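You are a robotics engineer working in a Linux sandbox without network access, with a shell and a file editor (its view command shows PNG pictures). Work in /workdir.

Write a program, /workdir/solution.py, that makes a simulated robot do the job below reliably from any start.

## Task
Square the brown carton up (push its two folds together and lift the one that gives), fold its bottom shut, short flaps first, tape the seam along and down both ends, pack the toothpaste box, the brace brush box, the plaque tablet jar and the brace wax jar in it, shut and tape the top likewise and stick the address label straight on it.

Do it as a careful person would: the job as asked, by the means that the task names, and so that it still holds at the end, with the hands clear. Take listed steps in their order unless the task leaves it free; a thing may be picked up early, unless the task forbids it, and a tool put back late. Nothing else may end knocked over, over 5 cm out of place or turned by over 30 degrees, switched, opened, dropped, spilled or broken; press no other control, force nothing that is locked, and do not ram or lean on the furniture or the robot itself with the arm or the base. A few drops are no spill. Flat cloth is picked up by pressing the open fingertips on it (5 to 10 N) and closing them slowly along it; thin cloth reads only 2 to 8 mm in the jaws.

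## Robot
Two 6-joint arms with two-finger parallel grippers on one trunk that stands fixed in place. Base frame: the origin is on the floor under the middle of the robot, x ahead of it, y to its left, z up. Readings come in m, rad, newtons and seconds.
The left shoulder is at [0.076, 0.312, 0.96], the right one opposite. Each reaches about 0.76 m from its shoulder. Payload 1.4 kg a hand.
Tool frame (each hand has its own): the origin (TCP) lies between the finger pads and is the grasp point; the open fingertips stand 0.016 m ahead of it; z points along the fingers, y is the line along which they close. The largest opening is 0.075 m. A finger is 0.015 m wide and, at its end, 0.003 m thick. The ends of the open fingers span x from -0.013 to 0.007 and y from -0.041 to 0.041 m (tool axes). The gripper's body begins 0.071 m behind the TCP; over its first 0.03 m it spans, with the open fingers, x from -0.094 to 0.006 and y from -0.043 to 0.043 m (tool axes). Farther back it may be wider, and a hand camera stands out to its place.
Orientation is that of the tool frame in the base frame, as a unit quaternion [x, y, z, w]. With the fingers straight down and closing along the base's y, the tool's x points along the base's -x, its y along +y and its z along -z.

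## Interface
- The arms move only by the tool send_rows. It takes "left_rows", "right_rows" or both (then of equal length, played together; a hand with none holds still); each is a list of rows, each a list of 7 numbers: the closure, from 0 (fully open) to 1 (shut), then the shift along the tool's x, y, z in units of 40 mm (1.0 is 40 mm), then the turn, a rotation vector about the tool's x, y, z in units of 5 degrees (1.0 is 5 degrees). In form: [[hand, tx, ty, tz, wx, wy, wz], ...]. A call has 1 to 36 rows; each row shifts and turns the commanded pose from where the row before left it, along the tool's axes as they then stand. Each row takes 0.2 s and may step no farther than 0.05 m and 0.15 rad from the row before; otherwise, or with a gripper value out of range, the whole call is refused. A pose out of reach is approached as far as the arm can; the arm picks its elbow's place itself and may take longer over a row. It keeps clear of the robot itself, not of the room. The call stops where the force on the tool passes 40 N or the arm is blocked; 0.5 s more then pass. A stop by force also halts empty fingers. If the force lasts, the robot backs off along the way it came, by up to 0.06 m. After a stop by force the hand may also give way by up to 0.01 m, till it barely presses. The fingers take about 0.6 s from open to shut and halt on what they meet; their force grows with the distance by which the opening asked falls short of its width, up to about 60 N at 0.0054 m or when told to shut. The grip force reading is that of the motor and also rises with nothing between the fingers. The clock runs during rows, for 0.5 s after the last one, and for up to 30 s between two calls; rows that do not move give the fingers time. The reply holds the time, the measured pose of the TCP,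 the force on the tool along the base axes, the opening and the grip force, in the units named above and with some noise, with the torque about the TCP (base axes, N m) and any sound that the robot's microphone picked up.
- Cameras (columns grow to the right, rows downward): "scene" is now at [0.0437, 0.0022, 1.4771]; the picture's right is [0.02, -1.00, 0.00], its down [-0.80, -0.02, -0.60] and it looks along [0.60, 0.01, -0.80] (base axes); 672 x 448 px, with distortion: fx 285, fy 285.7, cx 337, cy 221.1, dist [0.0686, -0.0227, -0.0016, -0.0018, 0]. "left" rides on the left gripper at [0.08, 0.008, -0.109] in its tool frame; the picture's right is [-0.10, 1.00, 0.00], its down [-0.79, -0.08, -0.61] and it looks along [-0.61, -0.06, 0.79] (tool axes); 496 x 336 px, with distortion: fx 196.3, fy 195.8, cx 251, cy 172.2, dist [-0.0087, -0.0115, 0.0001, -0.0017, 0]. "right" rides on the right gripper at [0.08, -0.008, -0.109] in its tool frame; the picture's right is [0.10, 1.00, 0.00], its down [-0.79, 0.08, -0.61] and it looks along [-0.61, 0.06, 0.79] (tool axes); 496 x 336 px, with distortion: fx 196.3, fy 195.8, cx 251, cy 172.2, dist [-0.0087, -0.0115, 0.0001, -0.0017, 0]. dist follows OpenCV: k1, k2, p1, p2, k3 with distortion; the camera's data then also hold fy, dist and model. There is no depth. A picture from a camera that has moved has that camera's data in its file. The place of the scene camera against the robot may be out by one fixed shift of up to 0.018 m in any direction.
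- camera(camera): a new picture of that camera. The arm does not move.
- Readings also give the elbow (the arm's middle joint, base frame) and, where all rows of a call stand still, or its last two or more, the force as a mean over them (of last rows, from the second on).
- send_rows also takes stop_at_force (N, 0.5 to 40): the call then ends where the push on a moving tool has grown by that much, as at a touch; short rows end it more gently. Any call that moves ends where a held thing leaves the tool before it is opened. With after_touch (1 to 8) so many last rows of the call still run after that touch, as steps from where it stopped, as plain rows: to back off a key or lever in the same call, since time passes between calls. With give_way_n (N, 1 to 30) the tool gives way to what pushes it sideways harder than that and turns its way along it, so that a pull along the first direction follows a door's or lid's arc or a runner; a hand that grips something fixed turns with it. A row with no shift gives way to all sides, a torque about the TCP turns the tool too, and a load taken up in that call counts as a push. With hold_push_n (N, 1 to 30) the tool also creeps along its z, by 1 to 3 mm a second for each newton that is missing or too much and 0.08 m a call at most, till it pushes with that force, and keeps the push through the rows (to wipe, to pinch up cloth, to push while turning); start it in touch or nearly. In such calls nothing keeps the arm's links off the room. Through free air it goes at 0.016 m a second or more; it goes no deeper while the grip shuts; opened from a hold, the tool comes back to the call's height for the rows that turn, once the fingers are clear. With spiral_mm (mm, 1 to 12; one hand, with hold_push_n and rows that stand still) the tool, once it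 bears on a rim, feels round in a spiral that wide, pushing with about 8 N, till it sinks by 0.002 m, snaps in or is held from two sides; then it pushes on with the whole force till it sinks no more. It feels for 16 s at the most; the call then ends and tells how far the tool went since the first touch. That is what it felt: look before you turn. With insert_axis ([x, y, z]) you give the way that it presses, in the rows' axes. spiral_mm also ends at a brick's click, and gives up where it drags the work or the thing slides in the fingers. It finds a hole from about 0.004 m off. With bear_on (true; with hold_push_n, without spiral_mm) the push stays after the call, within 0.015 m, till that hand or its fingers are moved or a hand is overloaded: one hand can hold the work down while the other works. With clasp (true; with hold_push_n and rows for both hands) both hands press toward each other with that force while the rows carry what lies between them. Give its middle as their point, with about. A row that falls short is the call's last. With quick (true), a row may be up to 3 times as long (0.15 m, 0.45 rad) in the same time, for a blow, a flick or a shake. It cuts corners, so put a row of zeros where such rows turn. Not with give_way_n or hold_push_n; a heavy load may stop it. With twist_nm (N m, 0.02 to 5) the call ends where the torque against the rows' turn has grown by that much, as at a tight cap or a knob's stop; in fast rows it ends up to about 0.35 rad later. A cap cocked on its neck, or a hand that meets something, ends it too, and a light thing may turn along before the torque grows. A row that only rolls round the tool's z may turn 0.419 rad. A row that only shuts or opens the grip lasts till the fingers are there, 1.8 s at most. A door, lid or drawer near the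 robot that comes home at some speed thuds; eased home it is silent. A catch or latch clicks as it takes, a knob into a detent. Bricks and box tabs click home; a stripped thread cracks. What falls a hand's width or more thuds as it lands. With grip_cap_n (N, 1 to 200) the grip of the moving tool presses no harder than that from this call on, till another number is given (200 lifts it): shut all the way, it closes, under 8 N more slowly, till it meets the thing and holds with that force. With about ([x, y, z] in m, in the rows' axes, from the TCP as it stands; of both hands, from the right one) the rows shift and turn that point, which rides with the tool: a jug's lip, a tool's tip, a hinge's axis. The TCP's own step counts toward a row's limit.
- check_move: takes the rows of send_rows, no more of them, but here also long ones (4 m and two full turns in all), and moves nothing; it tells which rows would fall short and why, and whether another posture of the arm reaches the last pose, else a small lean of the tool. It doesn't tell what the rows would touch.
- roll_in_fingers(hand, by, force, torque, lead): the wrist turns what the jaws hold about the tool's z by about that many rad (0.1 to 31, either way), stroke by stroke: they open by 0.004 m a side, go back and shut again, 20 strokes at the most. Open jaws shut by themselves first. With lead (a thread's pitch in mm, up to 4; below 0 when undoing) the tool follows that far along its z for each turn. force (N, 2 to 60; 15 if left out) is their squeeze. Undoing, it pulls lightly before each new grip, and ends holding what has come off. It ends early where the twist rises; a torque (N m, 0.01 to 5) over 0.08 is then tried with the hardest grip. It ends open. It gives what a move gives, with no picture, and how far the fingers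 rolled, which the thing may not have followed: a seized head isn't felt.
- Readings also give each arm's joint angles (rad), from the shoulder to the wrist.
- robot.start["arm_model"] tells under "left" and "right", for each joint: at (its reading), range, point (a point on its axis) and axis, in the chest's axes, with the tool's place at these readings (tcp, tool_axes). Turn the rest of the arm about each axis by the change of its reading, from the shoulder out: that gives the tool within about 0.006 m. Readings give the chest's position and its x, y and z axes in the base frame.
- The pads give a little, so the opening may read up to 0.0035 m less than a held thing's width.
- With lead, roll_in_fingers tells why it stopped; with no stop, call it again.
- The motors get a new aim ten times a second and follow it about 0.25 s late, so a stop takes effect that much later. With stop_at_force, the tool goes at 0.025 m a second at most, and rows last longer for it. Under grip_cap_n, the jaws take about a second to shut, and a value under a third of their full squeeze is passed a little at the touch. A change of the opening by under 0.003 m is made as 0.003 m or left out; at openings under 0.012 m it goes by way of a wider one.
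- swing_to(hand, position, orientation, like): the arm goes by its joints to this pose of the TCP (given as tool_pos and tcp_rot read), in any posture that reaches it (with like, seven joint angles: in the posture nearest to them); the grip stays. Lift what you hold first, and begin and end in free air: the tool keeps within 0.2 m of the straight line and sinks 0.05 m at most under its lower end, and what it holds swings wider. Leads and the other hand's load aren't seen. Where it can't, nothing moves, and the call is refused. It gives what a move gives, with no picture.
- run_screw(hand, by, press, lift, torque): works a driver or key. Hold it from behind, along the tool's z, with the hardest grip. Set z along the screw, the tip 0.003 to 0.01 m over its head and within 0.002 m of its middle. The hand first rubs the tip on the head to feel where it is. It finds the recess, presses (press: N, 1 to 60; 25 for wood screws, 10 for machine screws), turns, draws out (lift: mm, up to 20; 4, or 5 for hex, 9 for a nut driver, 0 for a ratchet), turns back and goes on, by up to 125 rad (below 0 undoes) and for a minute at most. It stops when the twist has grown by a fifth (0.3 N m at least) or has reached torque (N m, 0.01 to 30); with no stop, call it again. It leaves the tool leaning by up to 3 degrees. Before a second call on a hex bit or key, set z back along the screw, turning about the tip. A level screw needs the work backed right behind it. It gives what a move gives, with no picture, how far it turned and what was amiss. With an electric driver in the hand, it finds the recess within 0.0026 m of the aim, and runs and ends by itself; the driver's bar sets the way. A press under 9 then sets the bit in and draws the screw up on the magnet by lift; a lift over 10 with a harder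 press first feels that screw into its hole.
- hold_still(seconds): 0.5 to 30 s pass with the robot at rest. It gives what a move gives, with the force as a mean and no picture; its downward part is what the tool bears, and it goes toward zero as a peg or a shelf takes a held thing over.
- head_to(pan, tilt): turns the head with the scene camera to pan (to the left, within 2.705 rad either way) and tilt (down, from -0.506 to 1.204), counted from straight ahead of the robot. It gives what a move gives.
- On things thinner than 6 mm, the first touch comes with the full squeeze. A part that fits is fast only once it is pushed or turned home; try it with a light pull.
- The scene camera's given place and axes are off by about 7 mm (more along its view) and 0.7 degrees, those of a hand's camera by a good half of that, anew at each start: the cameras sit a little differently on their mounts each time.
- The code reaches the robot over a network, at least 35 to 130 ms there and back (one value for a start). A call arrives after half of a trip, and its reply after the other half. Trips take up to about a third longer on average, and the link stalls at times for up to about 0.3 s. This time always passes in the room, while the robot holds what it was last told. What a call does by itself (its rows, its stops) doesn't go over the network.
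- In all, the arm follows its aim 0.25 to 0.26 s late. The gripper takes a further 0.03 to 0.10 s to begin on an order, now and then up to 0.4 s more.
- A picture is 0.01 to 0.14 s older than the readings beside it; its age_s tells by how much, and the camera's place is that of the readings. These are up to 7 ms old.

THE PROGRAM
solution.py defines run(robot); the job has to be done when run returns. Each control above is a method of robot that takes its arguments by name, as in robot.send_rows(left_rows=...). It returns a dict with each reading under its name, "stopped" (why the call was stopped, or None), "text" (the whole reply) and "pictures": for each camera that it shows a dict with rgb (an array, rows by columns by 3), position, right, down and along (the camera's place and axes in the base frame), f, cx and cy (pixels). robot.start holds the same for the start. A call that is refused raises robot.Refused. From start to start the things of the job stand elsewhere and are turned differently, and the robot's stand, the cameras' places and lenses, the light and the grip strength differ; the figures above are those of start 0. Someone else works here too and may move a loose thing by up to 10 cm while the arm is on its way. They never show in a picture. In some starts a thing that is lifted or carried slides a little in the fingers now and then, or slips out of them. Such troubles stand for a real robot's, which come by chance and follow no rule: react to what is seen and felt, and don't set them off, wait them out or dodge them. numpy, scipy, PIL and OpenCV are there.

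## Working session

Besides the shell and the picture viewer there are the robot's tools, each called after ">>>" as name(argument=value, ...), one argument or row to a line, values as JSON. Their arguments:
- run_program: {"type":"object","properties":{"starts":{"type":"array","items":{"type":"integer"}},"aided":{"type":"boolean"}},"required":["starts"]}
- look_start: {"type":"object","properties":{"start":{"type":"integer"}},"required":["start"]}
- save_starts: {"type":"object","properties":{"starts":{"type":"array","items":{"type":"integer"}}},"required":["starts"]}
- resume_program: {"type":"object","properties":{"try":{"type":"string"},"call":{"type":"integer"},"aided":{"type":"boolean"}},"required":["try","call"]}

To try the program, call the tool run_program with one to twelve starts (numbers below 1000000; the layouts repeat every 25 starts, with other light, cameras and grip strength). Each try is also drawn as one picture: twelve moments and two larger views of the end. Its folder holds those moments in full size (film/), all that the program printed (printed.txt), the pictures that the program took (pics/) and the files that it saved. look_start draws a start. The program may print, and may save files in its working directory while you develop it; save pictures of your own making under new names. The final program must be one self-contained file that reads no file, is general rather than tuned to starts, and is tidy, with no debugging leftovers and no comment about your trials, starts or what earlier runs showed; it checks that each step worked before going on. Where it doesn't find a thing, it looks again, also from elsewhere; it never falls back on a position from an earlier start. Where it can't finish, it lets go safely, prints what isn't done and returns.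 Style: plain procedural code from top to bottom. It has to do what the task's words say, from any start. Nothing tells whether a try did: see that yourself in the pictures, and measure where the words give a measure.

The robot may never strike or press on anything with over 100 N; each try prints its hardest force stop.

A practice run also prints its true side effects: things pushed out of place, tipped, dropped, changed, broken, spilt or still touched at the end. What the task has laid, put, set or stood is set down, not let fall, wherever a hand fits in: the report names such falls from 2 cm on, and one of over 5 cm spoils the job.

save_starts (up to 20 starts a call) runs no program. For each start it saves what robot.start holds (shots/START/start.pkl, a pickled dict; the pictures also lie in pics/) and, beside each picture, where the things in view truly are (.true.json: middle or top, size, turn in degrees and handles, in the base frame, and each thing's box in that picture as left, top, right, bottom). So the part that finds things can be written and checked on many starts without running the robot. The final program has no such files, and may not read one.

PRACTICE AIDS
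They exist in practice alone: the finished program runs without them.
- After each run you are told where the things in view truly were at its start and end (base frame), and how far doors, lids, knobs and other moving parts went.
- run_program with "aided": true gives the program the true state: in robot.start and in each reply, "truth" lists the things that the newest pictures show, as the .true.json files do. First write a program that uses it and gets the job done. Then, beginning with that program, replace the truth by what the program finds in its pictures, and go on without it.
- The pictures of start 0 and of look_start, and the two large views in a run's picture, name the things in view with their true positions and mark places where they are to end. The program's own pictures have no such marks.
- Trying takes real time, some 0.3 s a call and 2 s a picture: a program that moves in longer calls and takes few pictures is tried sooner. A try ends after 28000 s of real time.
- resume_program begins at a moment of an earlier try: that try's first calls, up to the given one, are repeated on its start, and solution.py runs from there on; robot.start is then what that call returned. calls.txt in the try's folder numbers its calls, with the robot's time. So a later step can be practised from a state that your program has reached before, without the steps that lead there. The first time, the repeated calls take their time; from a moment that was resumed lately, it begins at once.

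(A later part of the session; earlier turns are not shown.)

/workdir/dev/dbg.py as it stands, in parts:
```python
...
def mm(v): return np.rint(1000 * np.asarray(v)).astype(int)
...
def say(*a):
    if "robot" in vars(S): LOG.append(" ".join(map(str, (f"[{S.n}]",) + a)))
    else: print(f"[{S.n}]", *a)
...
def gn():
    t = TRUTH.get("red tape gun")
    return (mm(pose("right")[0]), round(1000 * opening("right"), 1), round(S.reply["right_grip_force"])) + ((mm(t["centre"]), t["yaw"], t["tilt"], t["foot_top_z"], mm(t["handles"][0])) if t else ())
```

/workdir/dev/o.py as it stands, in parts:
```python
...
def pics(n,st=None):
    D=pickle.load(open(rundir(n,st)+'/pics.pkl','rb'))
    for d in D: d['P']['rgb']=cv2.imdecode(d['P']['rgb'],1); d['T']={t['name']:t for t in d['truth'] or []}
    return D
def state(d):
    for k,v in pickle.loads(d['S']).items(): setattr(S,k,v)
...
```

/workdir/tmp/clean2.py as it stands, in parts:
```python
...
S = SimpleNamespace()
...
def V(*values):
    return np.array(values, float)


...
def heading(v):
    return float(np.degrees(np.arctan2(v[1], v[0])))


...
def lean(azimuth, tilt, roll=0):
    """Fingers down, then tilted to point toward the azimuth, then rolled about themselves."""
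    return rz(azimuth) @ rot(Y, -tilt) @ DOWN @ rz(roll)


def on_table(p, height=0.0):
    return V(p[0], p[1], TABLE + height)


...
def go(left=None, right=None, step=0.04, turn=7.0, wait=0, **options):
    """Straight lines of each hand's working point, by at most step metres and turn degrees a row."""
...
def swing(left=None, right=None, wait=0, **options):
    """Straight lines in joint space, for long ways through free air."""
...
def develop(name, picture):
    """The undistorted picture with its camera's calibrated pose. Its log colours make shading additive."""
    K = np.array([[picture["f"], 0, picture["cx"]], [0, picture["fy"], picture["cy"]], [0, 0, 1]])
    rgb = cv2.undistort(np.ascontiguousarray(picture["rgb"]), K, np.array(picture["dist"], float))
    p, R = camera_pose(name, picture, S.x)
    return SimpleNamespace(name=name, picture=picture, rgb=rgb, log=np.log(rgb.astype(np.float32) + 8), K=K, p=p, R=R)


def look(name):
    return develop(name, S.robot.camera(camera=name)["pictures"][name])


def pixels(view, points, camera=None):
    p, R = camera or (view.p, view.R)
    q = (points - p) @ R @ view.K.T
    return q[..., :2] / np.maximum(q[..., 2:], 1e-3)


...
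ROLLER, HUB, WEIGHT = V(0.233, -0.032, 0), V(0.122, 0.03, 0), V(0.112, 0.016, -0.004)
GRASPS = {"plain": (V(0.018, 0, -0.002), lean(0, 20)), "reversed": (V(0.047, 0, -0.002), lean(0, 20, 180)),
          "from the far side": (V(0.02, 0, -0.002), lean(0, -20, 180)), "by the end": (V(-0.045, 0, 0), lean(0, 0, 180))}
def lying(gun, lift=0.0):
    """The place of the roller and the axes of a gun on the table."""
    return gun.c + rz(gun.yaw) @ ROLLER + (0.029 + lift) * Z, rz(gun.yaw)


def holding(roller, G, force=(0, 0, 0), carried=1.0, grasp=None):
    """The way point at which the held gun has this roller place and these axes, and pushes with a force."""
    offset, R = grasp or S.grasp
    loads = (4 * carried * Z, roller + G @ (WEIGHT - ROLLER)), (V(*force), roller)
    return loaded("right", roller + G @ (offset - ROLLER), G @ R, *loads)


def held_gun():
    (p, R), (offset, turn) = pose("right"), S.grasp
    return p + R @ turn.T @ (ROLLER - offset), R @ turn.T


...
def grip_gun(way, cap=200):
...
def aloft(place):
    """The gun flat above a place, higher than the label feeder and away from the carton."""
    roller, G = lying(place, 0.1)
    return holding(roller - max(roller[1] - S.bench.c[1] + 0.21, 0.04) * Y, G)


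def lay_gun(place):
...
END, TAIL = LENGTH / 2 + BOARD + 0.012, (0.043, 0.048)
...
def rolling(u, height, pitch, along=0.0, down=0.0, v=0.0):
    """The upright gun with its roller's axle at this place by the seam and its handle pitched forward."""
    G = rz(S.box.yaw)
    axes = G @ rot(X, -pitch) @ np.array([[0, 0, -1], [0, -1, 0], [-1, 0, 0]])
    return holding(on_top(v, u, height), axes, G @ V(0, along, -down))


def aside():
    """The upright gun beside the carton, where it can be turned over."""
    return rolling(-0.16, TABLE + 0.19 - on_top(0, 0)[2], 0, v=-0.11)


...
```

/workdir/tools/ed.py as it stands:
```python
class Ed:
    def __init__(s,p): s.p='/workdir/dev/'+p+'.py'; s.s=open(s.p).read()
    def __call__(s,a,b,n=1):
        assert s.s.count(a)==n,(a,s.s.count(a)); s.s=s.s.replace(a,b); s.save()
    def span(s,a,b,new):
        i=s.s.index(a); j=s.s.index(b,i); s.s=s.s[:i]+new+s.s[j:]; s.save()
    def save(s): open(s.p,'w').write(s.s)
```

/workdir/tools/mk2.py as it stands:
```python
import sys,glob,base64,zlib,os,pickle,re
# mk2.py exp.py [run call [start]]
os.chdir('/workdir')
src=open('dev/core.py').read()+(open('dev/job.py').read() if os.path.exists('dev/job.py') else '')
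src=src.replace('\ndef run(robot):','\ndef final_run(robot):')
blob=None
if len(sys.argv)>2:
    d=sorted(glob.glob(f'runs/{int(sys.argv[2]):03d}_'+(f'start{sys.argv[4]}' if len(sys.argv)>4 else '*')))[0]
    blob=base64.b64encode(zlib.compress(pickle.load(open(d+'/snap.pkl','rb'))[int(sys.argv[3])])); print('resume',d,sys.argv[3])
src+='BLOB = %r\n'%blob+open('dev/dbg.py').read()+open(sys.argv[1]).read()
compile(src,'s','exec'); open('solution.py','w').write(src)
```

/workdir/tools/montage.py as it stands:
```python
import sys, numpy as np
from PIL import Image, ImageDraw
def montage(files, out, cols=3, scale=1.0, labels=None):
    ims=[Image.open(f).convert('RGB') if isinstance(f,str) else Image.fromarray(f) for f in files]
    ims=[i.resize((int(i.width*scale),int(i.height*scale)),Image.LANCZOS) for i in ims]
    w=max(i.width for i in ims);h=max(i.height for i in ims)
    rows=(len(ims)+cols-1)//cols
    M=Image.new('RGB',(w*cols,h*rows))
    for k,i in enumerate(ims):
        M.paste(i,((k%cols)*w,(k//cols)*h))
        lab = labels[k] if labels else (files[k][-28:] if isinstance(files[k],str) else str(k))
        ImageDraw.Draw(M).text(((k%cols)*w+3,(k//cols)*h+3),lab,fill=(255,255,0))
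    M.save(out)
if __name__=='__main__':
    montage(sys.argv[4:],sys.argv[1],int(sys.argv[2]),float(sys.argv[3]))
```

View /workdir/tmp/m.png

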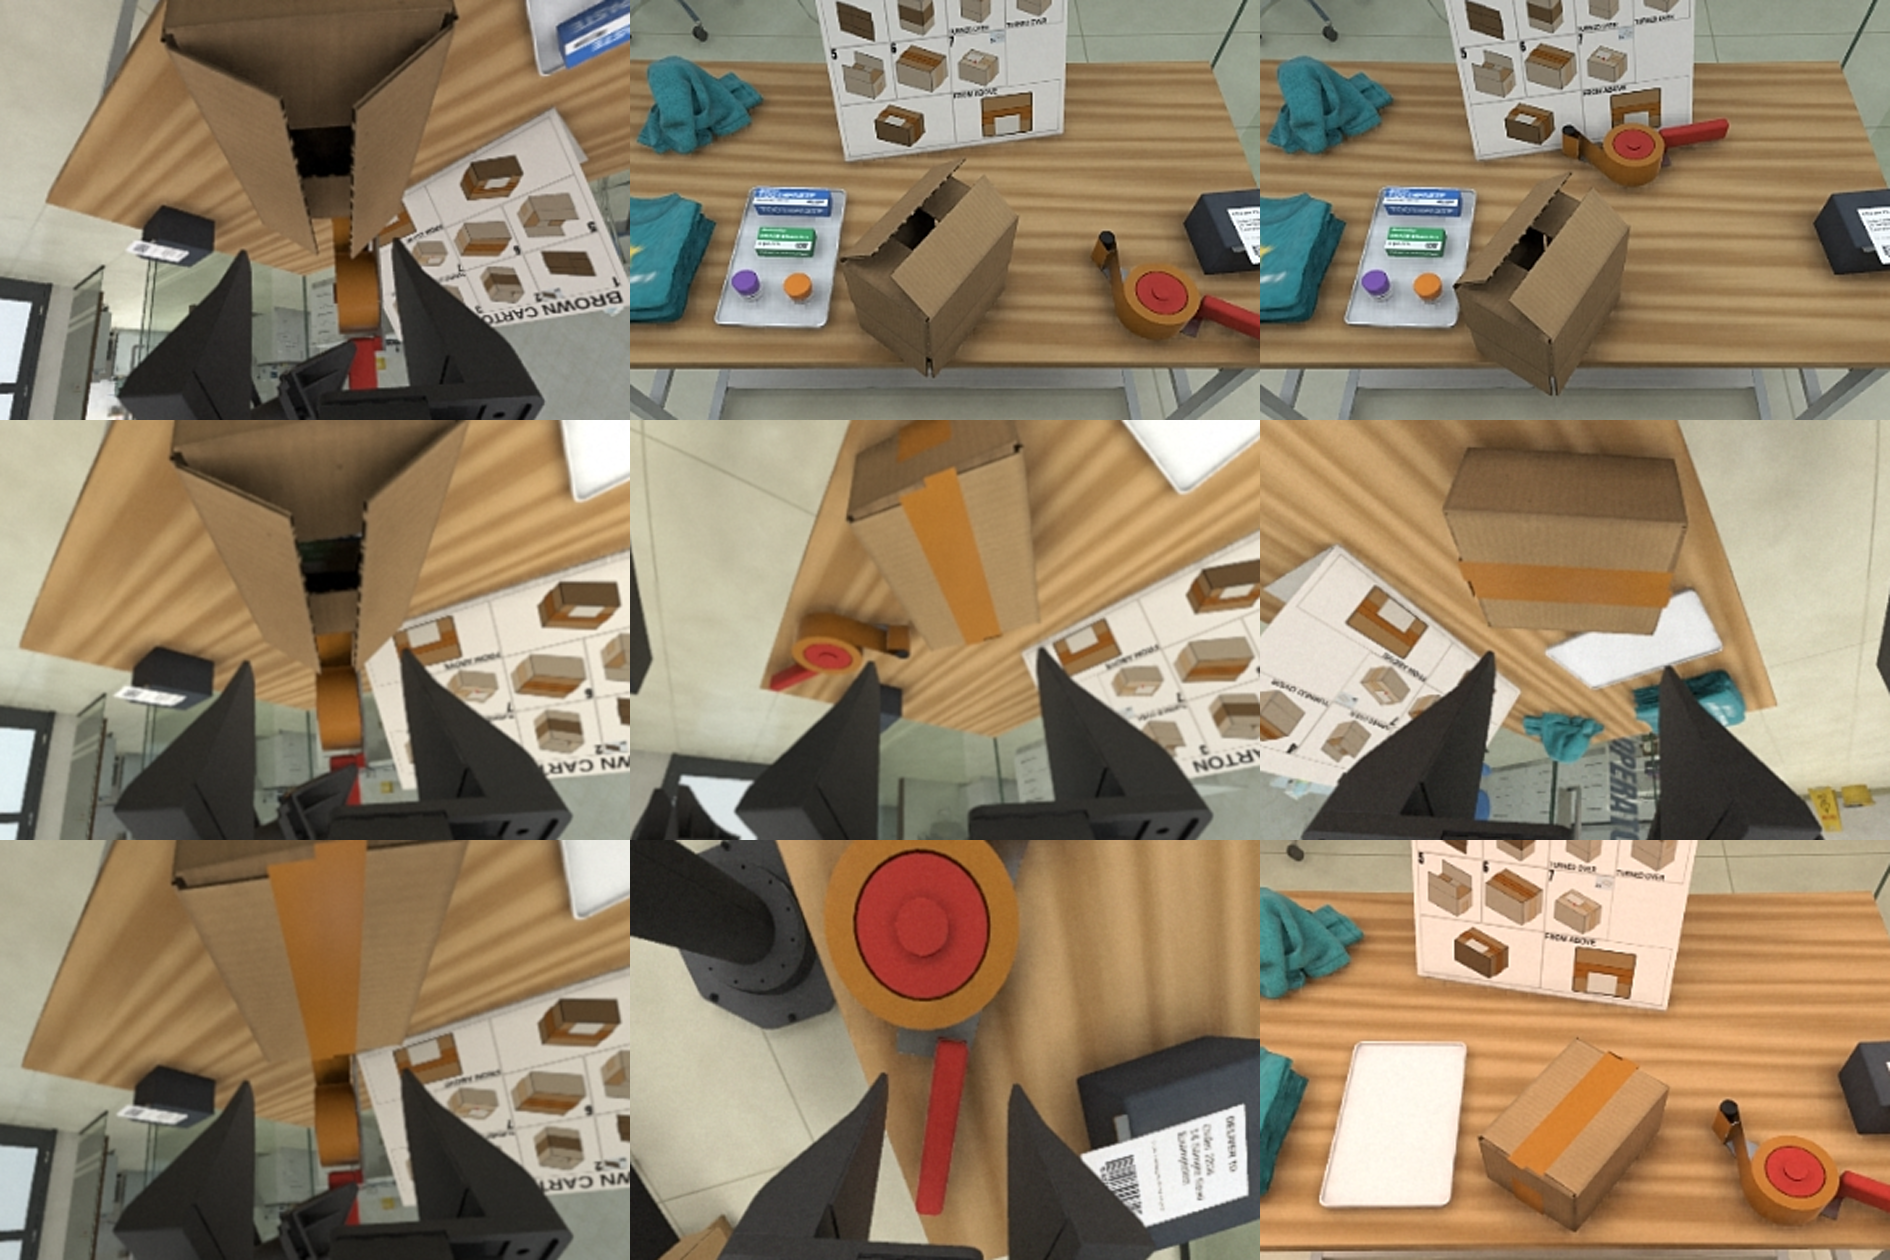

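```bash
cd /workdir && sed -n 49,74p dev/dbg.py; sed -n 87,120p dev/dbg.py; cat dev/eg.py | head -30; grep -n "^ *20[0-6] " runs/110_start21/calls.txt; python3 - <<'E'
import cv2,numpy as np
fs=['111_start918/pics/203_scene','111_start918/pics/228_scene','111_start918/pics/205_right','111_start918/pics/237_right']
ims=[]
for f in fs:
    im=cv2.imread('runs/'+f+'.png')
    if 'scene' in f: im=im[40:280,200:560]
    ims.append(cv2.resize(im,(510,340),interpolation=cv2.INTER_CUBIC))
cv2.imwrite('tmp/m.png',np.vstack([np.hstack(ims[i:i+2]) for i in (0,2)]))
E
```

```text
    r = _sight(view, shape, brown)
    if view.name != "scene": say(f"  sight {view.name} {r.score:.0f}/{r.share:.2f}/{r.count}", mm(r.z[:3]), np.round(r.z[3:6], 1), mm(r.z[6:8] - S.x[N:N + 2]))
    return r
def run(robot):
    if BLOB:
        for k, v in pickle.loads(zlib.decompress(base64.b64decode(BLOB))).items(): setattr(S, k, v)
        S.reply = getattr(S, "reply", robot.start)
        if isinstance(S.heard, str): S.heard = []
    else: begin(robot)
    S.n = getattr(S, "n", 0); S.robot = Counted(robot)
    try: main()
    except Exception as e:
        import traceback; say("FAILED", repr(e), [f"{f.name}:{f.lineno}" for f in traceback.extract_tb(e.__traceback__)][1:]); print(LOG[-1][:400])
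    finally:
        open("log.txt", "w").write("\n".join(LOG) + "\n")
        SNAP[S.n] = snapshot(); pickle.dump(SNAP, open("snap.pkl", "wb")); pickle.dump(PICS, open("pics.pkl", "wb"))
def peek(side):
    """true minus calibrated reading of the tips, by the hand camera"""
    v = look(side); b = S.box; prior = np.diag(np.r_[[0.006] * 3, [2] * 3, [1e-4] * 2, 0.01, 2, [25] * 4] ** 2)
    t = {k["name"][13:]: k for k in S.seen if k["name"].startswith("brown carton")}
    r = fit(v, shape_of(b), np.zeros(14), prior); d = r.z[:3] + np.cross(np.radians(r.z[3:6]), tips(side) - v.p)
    say("  peek", side, f"{r.share:.2f}/{r.count}", mm(rz(b.yaw).T @ d), np.round(r.z[3:6], 1), np.rint(r.z[9:]))
def show_tape():
    b = S.box; h = on_top(0, 0)[2] - TABLE
    swing(left=facing(within(b, 0, 0.1, h - 0.01), lean(b.yaw - 90 - 25, 40, -30), 0.2), wait=1); look("left"); rest()
    swing(right=facing(within(b, 0, -0.1, h - 0.01), lean(b.yaw + 90 - 60, 40, -30), 0.2), wait=1); look("right"); rest()
def main():
    S.reply = S.robot.start
    real = S.front; S.front = 0.36
    S.parking = parking_place(); S.front = real; say("park", mm(S.parking.c), S.parking.yaw, S.parking.merit)
    attempt(tape, {"upper": V(50, 90, 50, 90)}, {"upper": V(90, 90, 90, 90)}); tr("taped", *gn()); mark("tape")
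    attempt(park_gun)
    attempt(tumble, *[{"lying": lying, "lower": 90, "upper": np.zeros(4)} for lying in (True, False)]); S.round = 1; mark("tumble")
    attempt(put_gun_back); tr("home", *gn())
200:200 386.0 s send_rows
201:201 388.3 s send_rows
202:202 389.5 s send_rows
203:203 393.4 s send_rows
204:204 393.5 s camera
205:205 397.2 s send_rows
206:206 397.3 s camera
```

View /workdir/tmp/m.png

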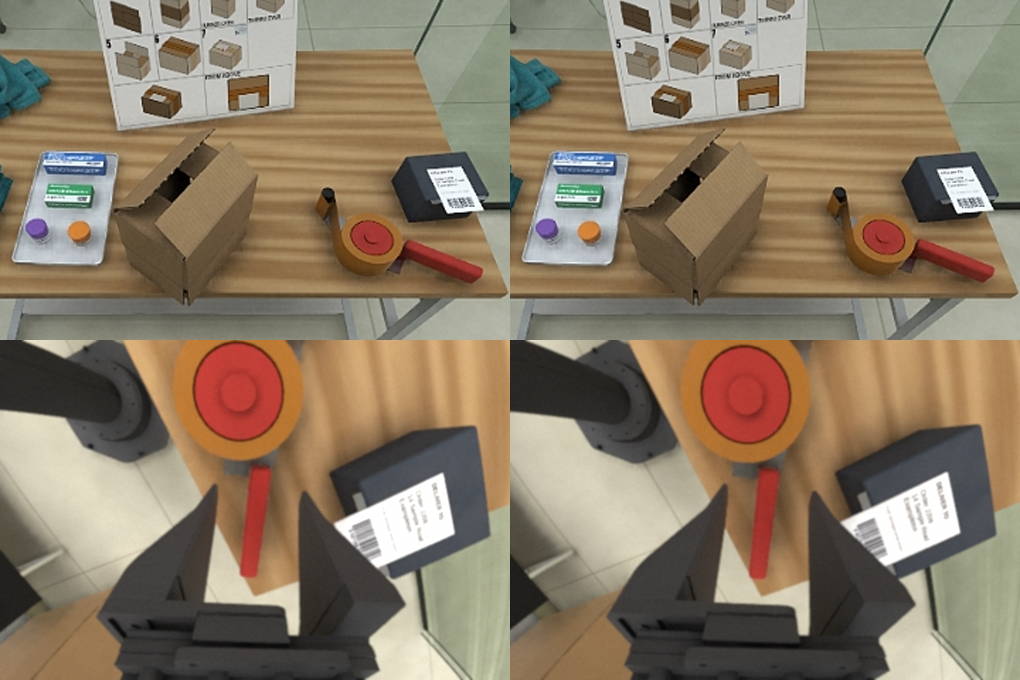

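```bash
cd /workdir && cat > dev/eg.py <<'E'
def main():
    S.reply = S.robot.start
    for k, (dx, dz, da) in enumerate([(0, 0, 0), (0.006, 0, 0), (-0.014, 0, 0), (0, 0.009, 0), (0, 0.017, 0), (0, 0, 8), (0, 0, -8)]):
        GRASPS["reversed"] = (V(0.047 + dx, 0, -0.002 + dz), lean(0, 20 + da, 180))
        grip_gun("reversed"); look("right"); say("GRASP", dx, dz, da, *gn())
        S.pivot["right"] = S.grasp[1].T @ (ROLLER - S.grasp[0])
        go(right=holding(*lying(S.gun, 0.015)), step=0.01)
        go(right=[holding(*lying(S.gun, 0.08)), aloft(S.gun)], step=0.025); look("right"); say("  aloft", *gn())
        if k == 0:
            swing(right=aside()); look("right"); say("  aside", *gn())
            go(right=[rolling(-0.16, -0.01, 0, v=-0.04), rolling(-END - 0.02, -TAIL[0], -8)], step=0.03); look("right"); say("  before", *gn())
            go(right=[rolling(-0.16, -0.01, 0, v=-0.04), aside()], step=0.03)
        lay_gun(S.parking)
E
python3 tools/mk2.py dev/eg.py 110 204 21
```

```text
resume runs/110_start21 204
```

>>> resume_program(
  try="110_start21",
  call=204,
  aided=true,
)

```text
start 21: the program ran to its end; ended at 429 s after 21 calls; force stops 0; side effects: none; picture: runs/112_start21/film.png
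truly, at the start (base frame, m): brown carton middle [0.479, -0.009, 0.742], turned -76.0 degrees; toothpaste box middle [0.607, 0.251, 0.759], turned -89.0 degrees; brown carton inside top [0.436, -0.02, 0.813], turned -76.0 degrees; brace brush box middle [0.524, 0.25, 0.755], turned -89.0 degrees; plaque tablet jar middle [0.428, 0.288, 0.764], turned -89.0 degrees; brace wax jar middle [0.43, 0.21, 0.76], turned -89.0 degrees; address label middle [0.476, -0.485, 0.815], turned -92.0 degrees; folded teal t-shirt middle [0.494, 0.482, 0.792], turned -90.0 degrees; folded teal t-shirt middle [0.495, 0.483, 0.771], turned -89.0 degrees; brown carton back bottom flap middle [0.43, -0.166, 0.751], turned to 0.0 degrees (shut 90.0, open 0.0); folded teal t-shirt middle [0.499, 0.476, 0.75], turned -91.0 degrees; brown carton front bottom flap middle [0.395, -0.031, 0.742], turned to 0.0 degrees (shut 90.0, open 0.0); brown carton left bottom flap middle [0.392, -0.001, 0.748], turned to 0.0 degrees (shut 90.0, open 0.0); brown carton back wall middle [0.513, -0.145, 0.751], turned to 178.0 degrees (shut 90.0, open 0.0); brown carton left wall middle [0.471, 0.02, 0.748], turned to 2.0 degrees (shut 90.0, open 0.0); brown carton back top flap middle [0.597, -0.124, 0.751], turned to 0.0 degrees (shut 90.0, open 0.0)
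truly, at the end (base frame, m): brown carton middle [0.43, -0.057, 0.861], turned -34.0 degrees; toothpaste box middle [0.607, 0.251, 0.759], turned -89.0 degrees; brown carton inside top [0.471, 0.002, 0.906], turned -34.0 degrees; brace brush box middle [0.524, 0.25, 0.755], turned -89.0 degrees; plaque tablet jar middle [0.428, 0.288, 0.764], turned -89.0 degrees; brace wax jar middle [0.43, 0.21, 0.76], turned -89.0 degrees; address label middle [0.476, -0.485, 0.815], turned -92.0 degrees; red tape gun middle [0.393, -0.328, 0.769], turned 53.0 degrees; label feeder middle [0.507, -0.486, 0.777], turned -92.0 degrees; folded teal t-shirt middle [0.494, 0.482, 0.792], turned -90.0 degrees; brown carton front top flap middle [0.43, -0.058, 0.775], turned to -1.0 degrees (shut 90.0, open 0.0); folded teal t-shirt middle [0.495, 0.483, 0.771], turned -89.0 degrees; brown carton front bottom flap middle [0.446, -0.034, 0.934], turned to 53.2 degrees (shut 90.0, open 0.0); folded teal t-shirt middle [0.499, 0.476, 0.75], turned -91.0 degrees; brown carton right bottom flap middle [0.529, -0.036, 0.907], turned to 91.4 degrees (shut 90.0, open 0.0); brown carton left bottom flap middle [0.418, 0.036, 0.907], turned to 91.3 degrees (shut 90.0, open 0.0)
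truly, parts that move: brown carton back bottom flap turns from 90 (shut) to 0 (open) degrees: 0 at the start, -18.8 to 90.4 on the way, 48.8 at the end; brown carton front bottom flap turns from 90 (shut) to 0 (open) degrees: 0 at the start, -1.5 to 90.4 on the way, 53.2 at the end; brown carton left bottom flap turns from 90 (shut) to 0 (open) degrees: 0 at the start, 0 to 164.1 on the way, 91.3 at the end; brown carton back wall turns from 90 (shut) to 0 (open) degrees: 178 at the start, 45 to 178 on the way, 92.8 at the end; brown carton left wall turns from 90 (shut) to 0 (open) degrees: 2 at the start, 2 to 135 on the way, 87.2 at the end; brown carton back top flap turns from 90 (shut) to 0 (open) degrees: 0 at the start, -0.4 to 4.4 on the way, 1 at the end; brown carton left top flap turns from 90 (shut) to 0 (open) degrees: 0 at the start, 0 to 0 on the way, 0 at the end; brown carton front top flap turns from 90 (shut) to 0 (open) degrees: 0 at the start, -3.1 to 4.5 on the way, -1 at the end
[225] FAILED AttributeError("'types.SimpleNamespace' object has no attribute 'side'") ['main:1947', 'grip_gun:842', 'by_handle:758']
```

```bash
cd /workdir && python3 - <<'E'
import sys
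sys.path.insert(0,'tools')
from ed import Ed
e=Ed('job')
e("gun = SimpleNamespace(c=on_table(V(x, y)), yaw=heading(V(x - 0.06, y + 0.3)) + across)","gun = SimpleNamespace(c=on_table(V(x, y)), yaw=heading(V(x - 0.06, y + 0.3)) + across, side=1)")
e("min(S.gun.c[1], S.spot[1] - 0.335))), yaw=0))","min(S.gun.c[1], S.spot[1] - 0.335))), yaw=0, side=1))")
e=Ed('eg'); e("    S.reply = S.robot.start\n","    S.reply = S.robot.start; S.parking.side = 1\n")
E
python3 tools/mk2.py dev/eg.py 110 204 21
```

```text
resume runs/110_start21 204
```

>>> resume_program(
  try="110_start21",
  call=204,
  aided=true,
)

```text
start 21: the program ran to its end; ended at 534 s after 103 calls; force stops 0; side effects: none; picture: runs/113_start21/film.png
truly, at the start (base frame, m): brown carton middle [0.479, -0.009, 0.742], turned -76.0 degrees; toothpaste box middle [0.607, 0.251, 0.759], turned -89.0 degrees; brown carton inside top [0.436, -0.02, 0.813], turned -76.0 degrees; brace brush box middle [0.524, 0.25, 0.755], turned -89.0 degrees; plaque tablet jar middle [0.428, 0.288, 0.764], turned -89.0 degrees; brace wax jar middle [0.43, 0.21, 0.76], turned -89.0 degrees; address label middle [0.476, -0.485, 0.815], turned -92.0 degrees; folded teal t-shirt middle [0.494, 0.482, 0.792], turned -90.0 degrees; folded teal t-shirt middle [0.495, 0.483, 0.771], turned -89.0 degrees; brown carton back bottom flap middle [0.43, -0.166, 0.751], turned to 0.0 degrees (shut 90.0, open 0.0); folded teal t-shirt middle [0.499, 0.476, 0.75], turned -91.0 degrees; brown carton front bottom flap middle [0.395, -0.031, 0.742], turned to 0.0 degrees (shut 90.0, open 0.0); brown carton left bottom flap middle [0.392, -0.001, 0.748], turned to 0.0 degrees (shut 90.0, open 0.0); brown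 carton back wall middle [0.513, -0.145, 0.751], turned to 178.0 degrees (shut 90.0, open 0.0); brown carton left wall middle [0.471, 0.02, 0.748], turned to 2.0 degrees (shut 90.0, open 0.0); brown carton back top flap middle [0.597, -0.124, 0.751], turned to 0.0 degrees (shut 90.0, open 0.0)
truly, at the end (base frame, m): brown carton middle [0.43, -0.057, 0.861], turned -34.0 degrees; toothpaste box middle [0.607, 0.251, 0.759], turned -89.0 degrees; brace brush box middle [0.524, 0.25, 0.755], turned -89.0 degrees; plaque tablet jar middle [0.428, 0.288, 0.764], turned -89.0 degrees; brace wax jar middle [0.43, 0.21, 0.76], turned -89.0 degrees; address label middle [0.476, -0.485, 0.815], turned -92.0 degrees; red tape gun middle [0.389, -0.332, 0.769], turned 53.0 degrees; label feeder middle [0.507, -0.486, 0.777], turned -92.0 degrees; folded teal t-shirt middle [0.494, 0.482, 0.792], turned -90.0 degrees; folded teal t-shirt middle [0.495, 0.483, 0.771], turned -89.0 degrees; brown carton front top flap middle [0.43, -0.058, 0.775], turned to -1.0 degrees (shut 90.0, open 0.0); folded teal t-shirt middle [0.499, 0.476, 0.75], turned -91.0 degrees; brown carton front bottom flap middle [0.446, -0.034, 0.934], turned to 53.2 degrees (shut 90.0, open 0.0); brown carton right bottom flap middle [0.529, -0.036, 0.907], turned to 91.4 degrees (shut 90.0, open 0.0); brown carton left bottom flap middle [0.418, 0.036, 0.907], turned to 91.3 degrees (shut 90.0, open 0.0); white goods tray middle [0.509, 0.249, 0.745], turned -89.0 degrees
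truly, parts that move: brown carton back bottom flap turns from 90 (shut) to 0 (open) degrees: 0 at the start, 0 to 48.8 on the way, 48.8 at the end; brown carton front bottom flap turns from 90 (shut) to 0 (open) degrees: 0 at the start, 0 to 53.2 on the way, 53.2 at the end; brown carton left bottom flap turns from 90 (shut) to 0 (open) degrees: 0 at the start, 0 to 91.3 on the way, 91.3 at the end; brown carton back wall turns from 90 (shut) to 0 (open) degrees: 178 at the start, 92.8 to 178 on the way, 92.8 at the end; brown carton left wall turns from 90 (shut) to 0 (open) degrees: 2 at the start, 2 to 87.2 on the way, 87.2 at the end; brown carton back top flap turns from 90 (shut) to 0 (open) degrees: 0 at the start, 0 to 0 on the way, 0 at the end; brown carton front top flap turns from 90 (shut) to 0 (open) degrees: -1 at the start, -1 to -1 on the way, -1 at the end; brown carton right wall turns from 90 (shut) to 0 (open) degrees: 87.2 at the start, 87.2 to 87.2 on the way, 87.2 at the end
```

```bash
cd /workdir; cut -c1-150 runs/113_start21/log.txt; cat > tmp/t.py <<'E'
exec(open('/workdir/dev/o.py').read())
D=pics(113,21); D=[d for d in D if d['name']=='right' and pickle.loads(d['S'])['held']['right']]
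print([d['n'] for d in D])
montage([d['P']['rgb'][:270,130:390] for d in [D[i] for i in (0,1,2,3,5,7,9,11,13,15)]],'/workdir/tmp/m.png',5,1.4,None)
E
python3 tmp/t.py
```

```text
[210] GRASP 0 0 0 [ 359 -384  770] 21.7 53 [ 383 -337  769] 53.0 0 [0.74, 0.798] [ 340 -422  769]
[213]   aloft [ 358 -424  869] 21.7 53 [ 381 -378  867] 53.0 0 [0.837, 0.897] [ 338 -463  868]
[215]   aside [ 559 -198 1116] 21.7 53 [ 581 -206 1072] 116.0 90 [0.917, 1.226] [ 567 -198 1166]
[217]   before [ 625 -109 1052] 21.7 53 [ 642 -114 1005] 144.0 90 [0.844, 1.166] [ 640 -112 1100]
[229] GRASP 0.006 0 0 [ 368 -372  768] 22.0 53 [ 388 -330  769] 53.0 0 [0.74, 0.798] [ 346 -415  769]
[232]   aloft [ 369 -412  869] 21.7 53 [ 388 -369  868] 53.0 0 [0.838, 0.898] [ 345 -455  869]
[243] GRASP -0.014 0 0 [ 357 -388  769] 21.7 53 [ 389 -330  769] 53.0 0 [0.74, 0.798] [ 347 -415  769]
[246]   aloft [ 357 -429  867] 21.7 53 [ 388 -371  866] 53.0 0 [0.836, 0.895] [ 346 -457  866]
[257] GRASP 0 0.009 0 [ 366 -379  778] 21.7 53 [ 389 -331  769] 54.0 0 [0.74, 0.798] [ 347 -417  769]
[260]   aloft [ 366 -417  876] 21.7 53 [ 388 -370  866] 54.0 0 [0.835, 0.896] [ 346 -456  866]
[271] GRASP 0 0.017 0 [ 367 -377  786] 21.7 54 [ 389 -330  769] 53.0 0 [0.74, 0.798] [ 348 -416  769]
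[274]   aloft [ 366 -416  886] 21.7 53 [ 388 -370  868] 54.0 0 [0.839, 0.898] [ 347 -456  869]
[285] GRASP 0 0 8 [ 370 -379  770] 22.0 53 [ 393 -333  769] 53.0 0 [0.74, 0.798] [ 350 -418  769]
[288]   aloft [ 369 -417  868] 22.0 53 [ 392 -371  865] 53.0 0 [0.836, 0.895] [ 349 -456  865]
[299] GRASP 0 0 -8 [ 365 -379  768] 21.7 53 [ 389 -331  769] 53.0 0 [0.74, 0.798] [ 346 -416  769]
[302]   aloft [ 364 -421  869] 21.7 53 [ 387 -374  868] 53.0 1 [0.838, 0.899] [ 344 -459  869]
[210, 213, 215, 217, 229, 232, 243, 246, 257, 260, 271, 274, 285, 288, 299, 302]
```

View /workdir/tmp/m.png

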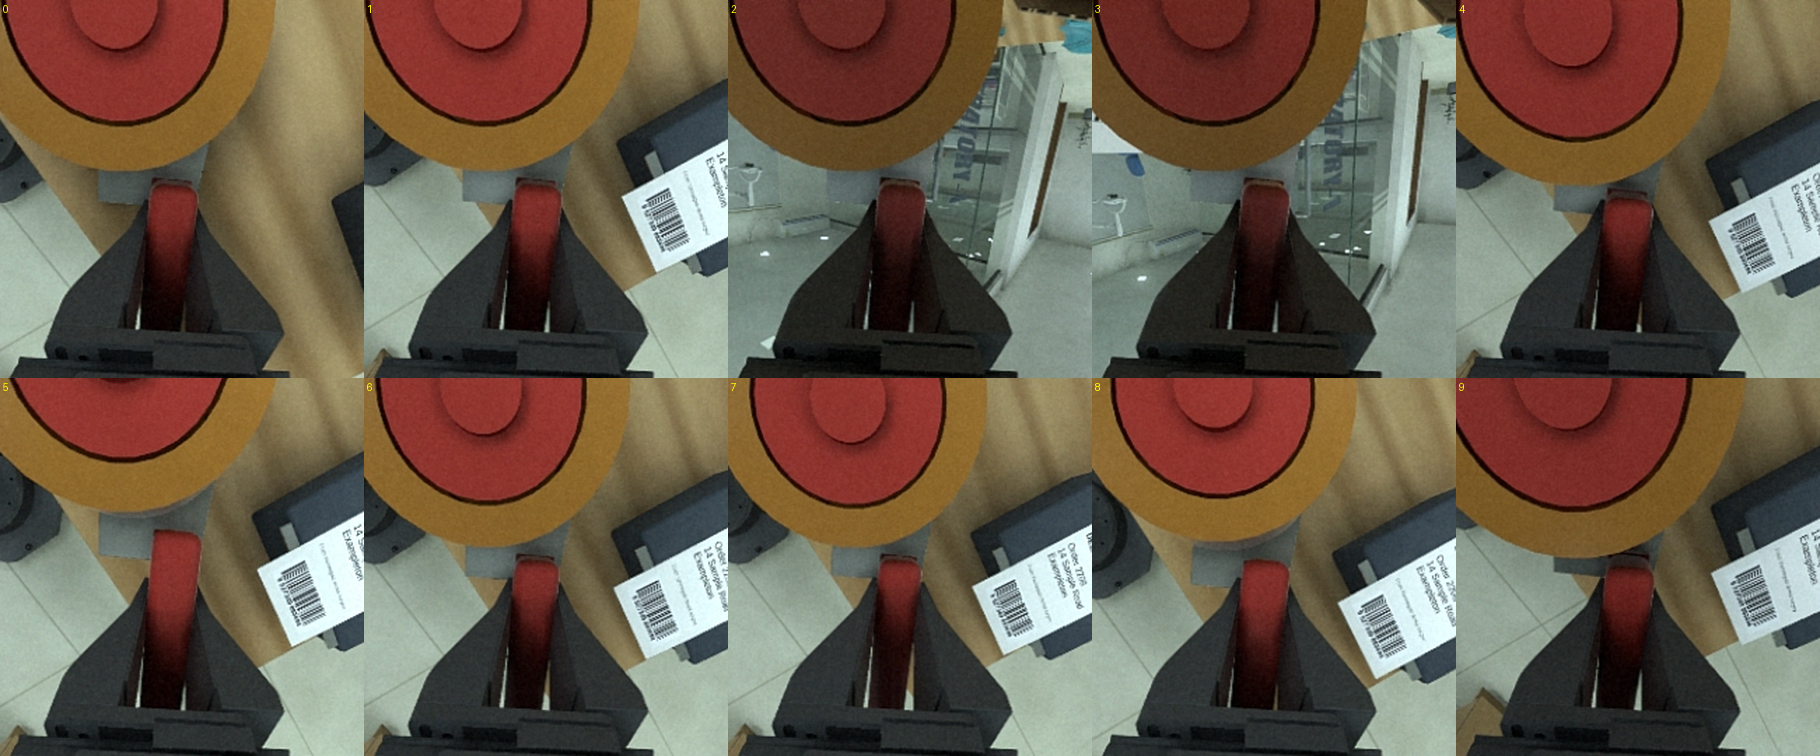

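```bash
cd /workdir; cat > tmp/t.py <<'E'
exec(open('/workdir/dev/o.py').read())
D=pics(113,21); D=[d for d in D if d['name']=='right' and pickle.loads(d['S'])['held']['right']]
ims=[];ims2=[]
for i in (1,3,5,7,11,13,15):
    d=D[i]; state(d); v=develop('right',d['P']); roller,G=held_gun()
    print(i,mm((v.p-roller)@G+ROLLER))
    xs=np.arange(0.15,0.03,-0.00025); ys=np.arange(0.04,-0.02,-0.00025)
    for z,out in ((0.027,ims),(0.018,ims2)):
        P=np.stack(np.broadcast_arrays(xs[:,None],ys[None,:],z),-1)
        im=cv2.remap(v.rgb,pixels(v,roller+(P-ROLLER)@G.T).astype(np.float32),None,cv2.INTER_CUBIC)
        im=np.clip(im*1.5,0,255).astype(np.uint8)
        for x in np.arange(0.04,0.15,0.01):
            y=int((0.15-x)/0.00025); cv2.line(im,(0,y),(10,y),(255,255,255),1); cv2.putText(im,str(round(x*1000)),(12,y+4),0,0.35,(255,255,255),1)
        out.append(im)
montage(ims+[m[240:] for m in ims2][:0],'/workdir/tmp/m.png',7,1,None)
cv2.imwrite('/workdir/tmp/m.png',np.vstack([np.hstack(ims),np.hstack([m[240:] for m in ims2])])[...,::-1])
E
python3 tmp/t.py
```

```text
1 [ 81   7 128]
3 [ 81   7 129]
5 [ 87   7 128]
7 [ 67   7 129]
11 [ 81   7 145]
13 [ 63   7 132]
15 [ 99   7 123]
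```

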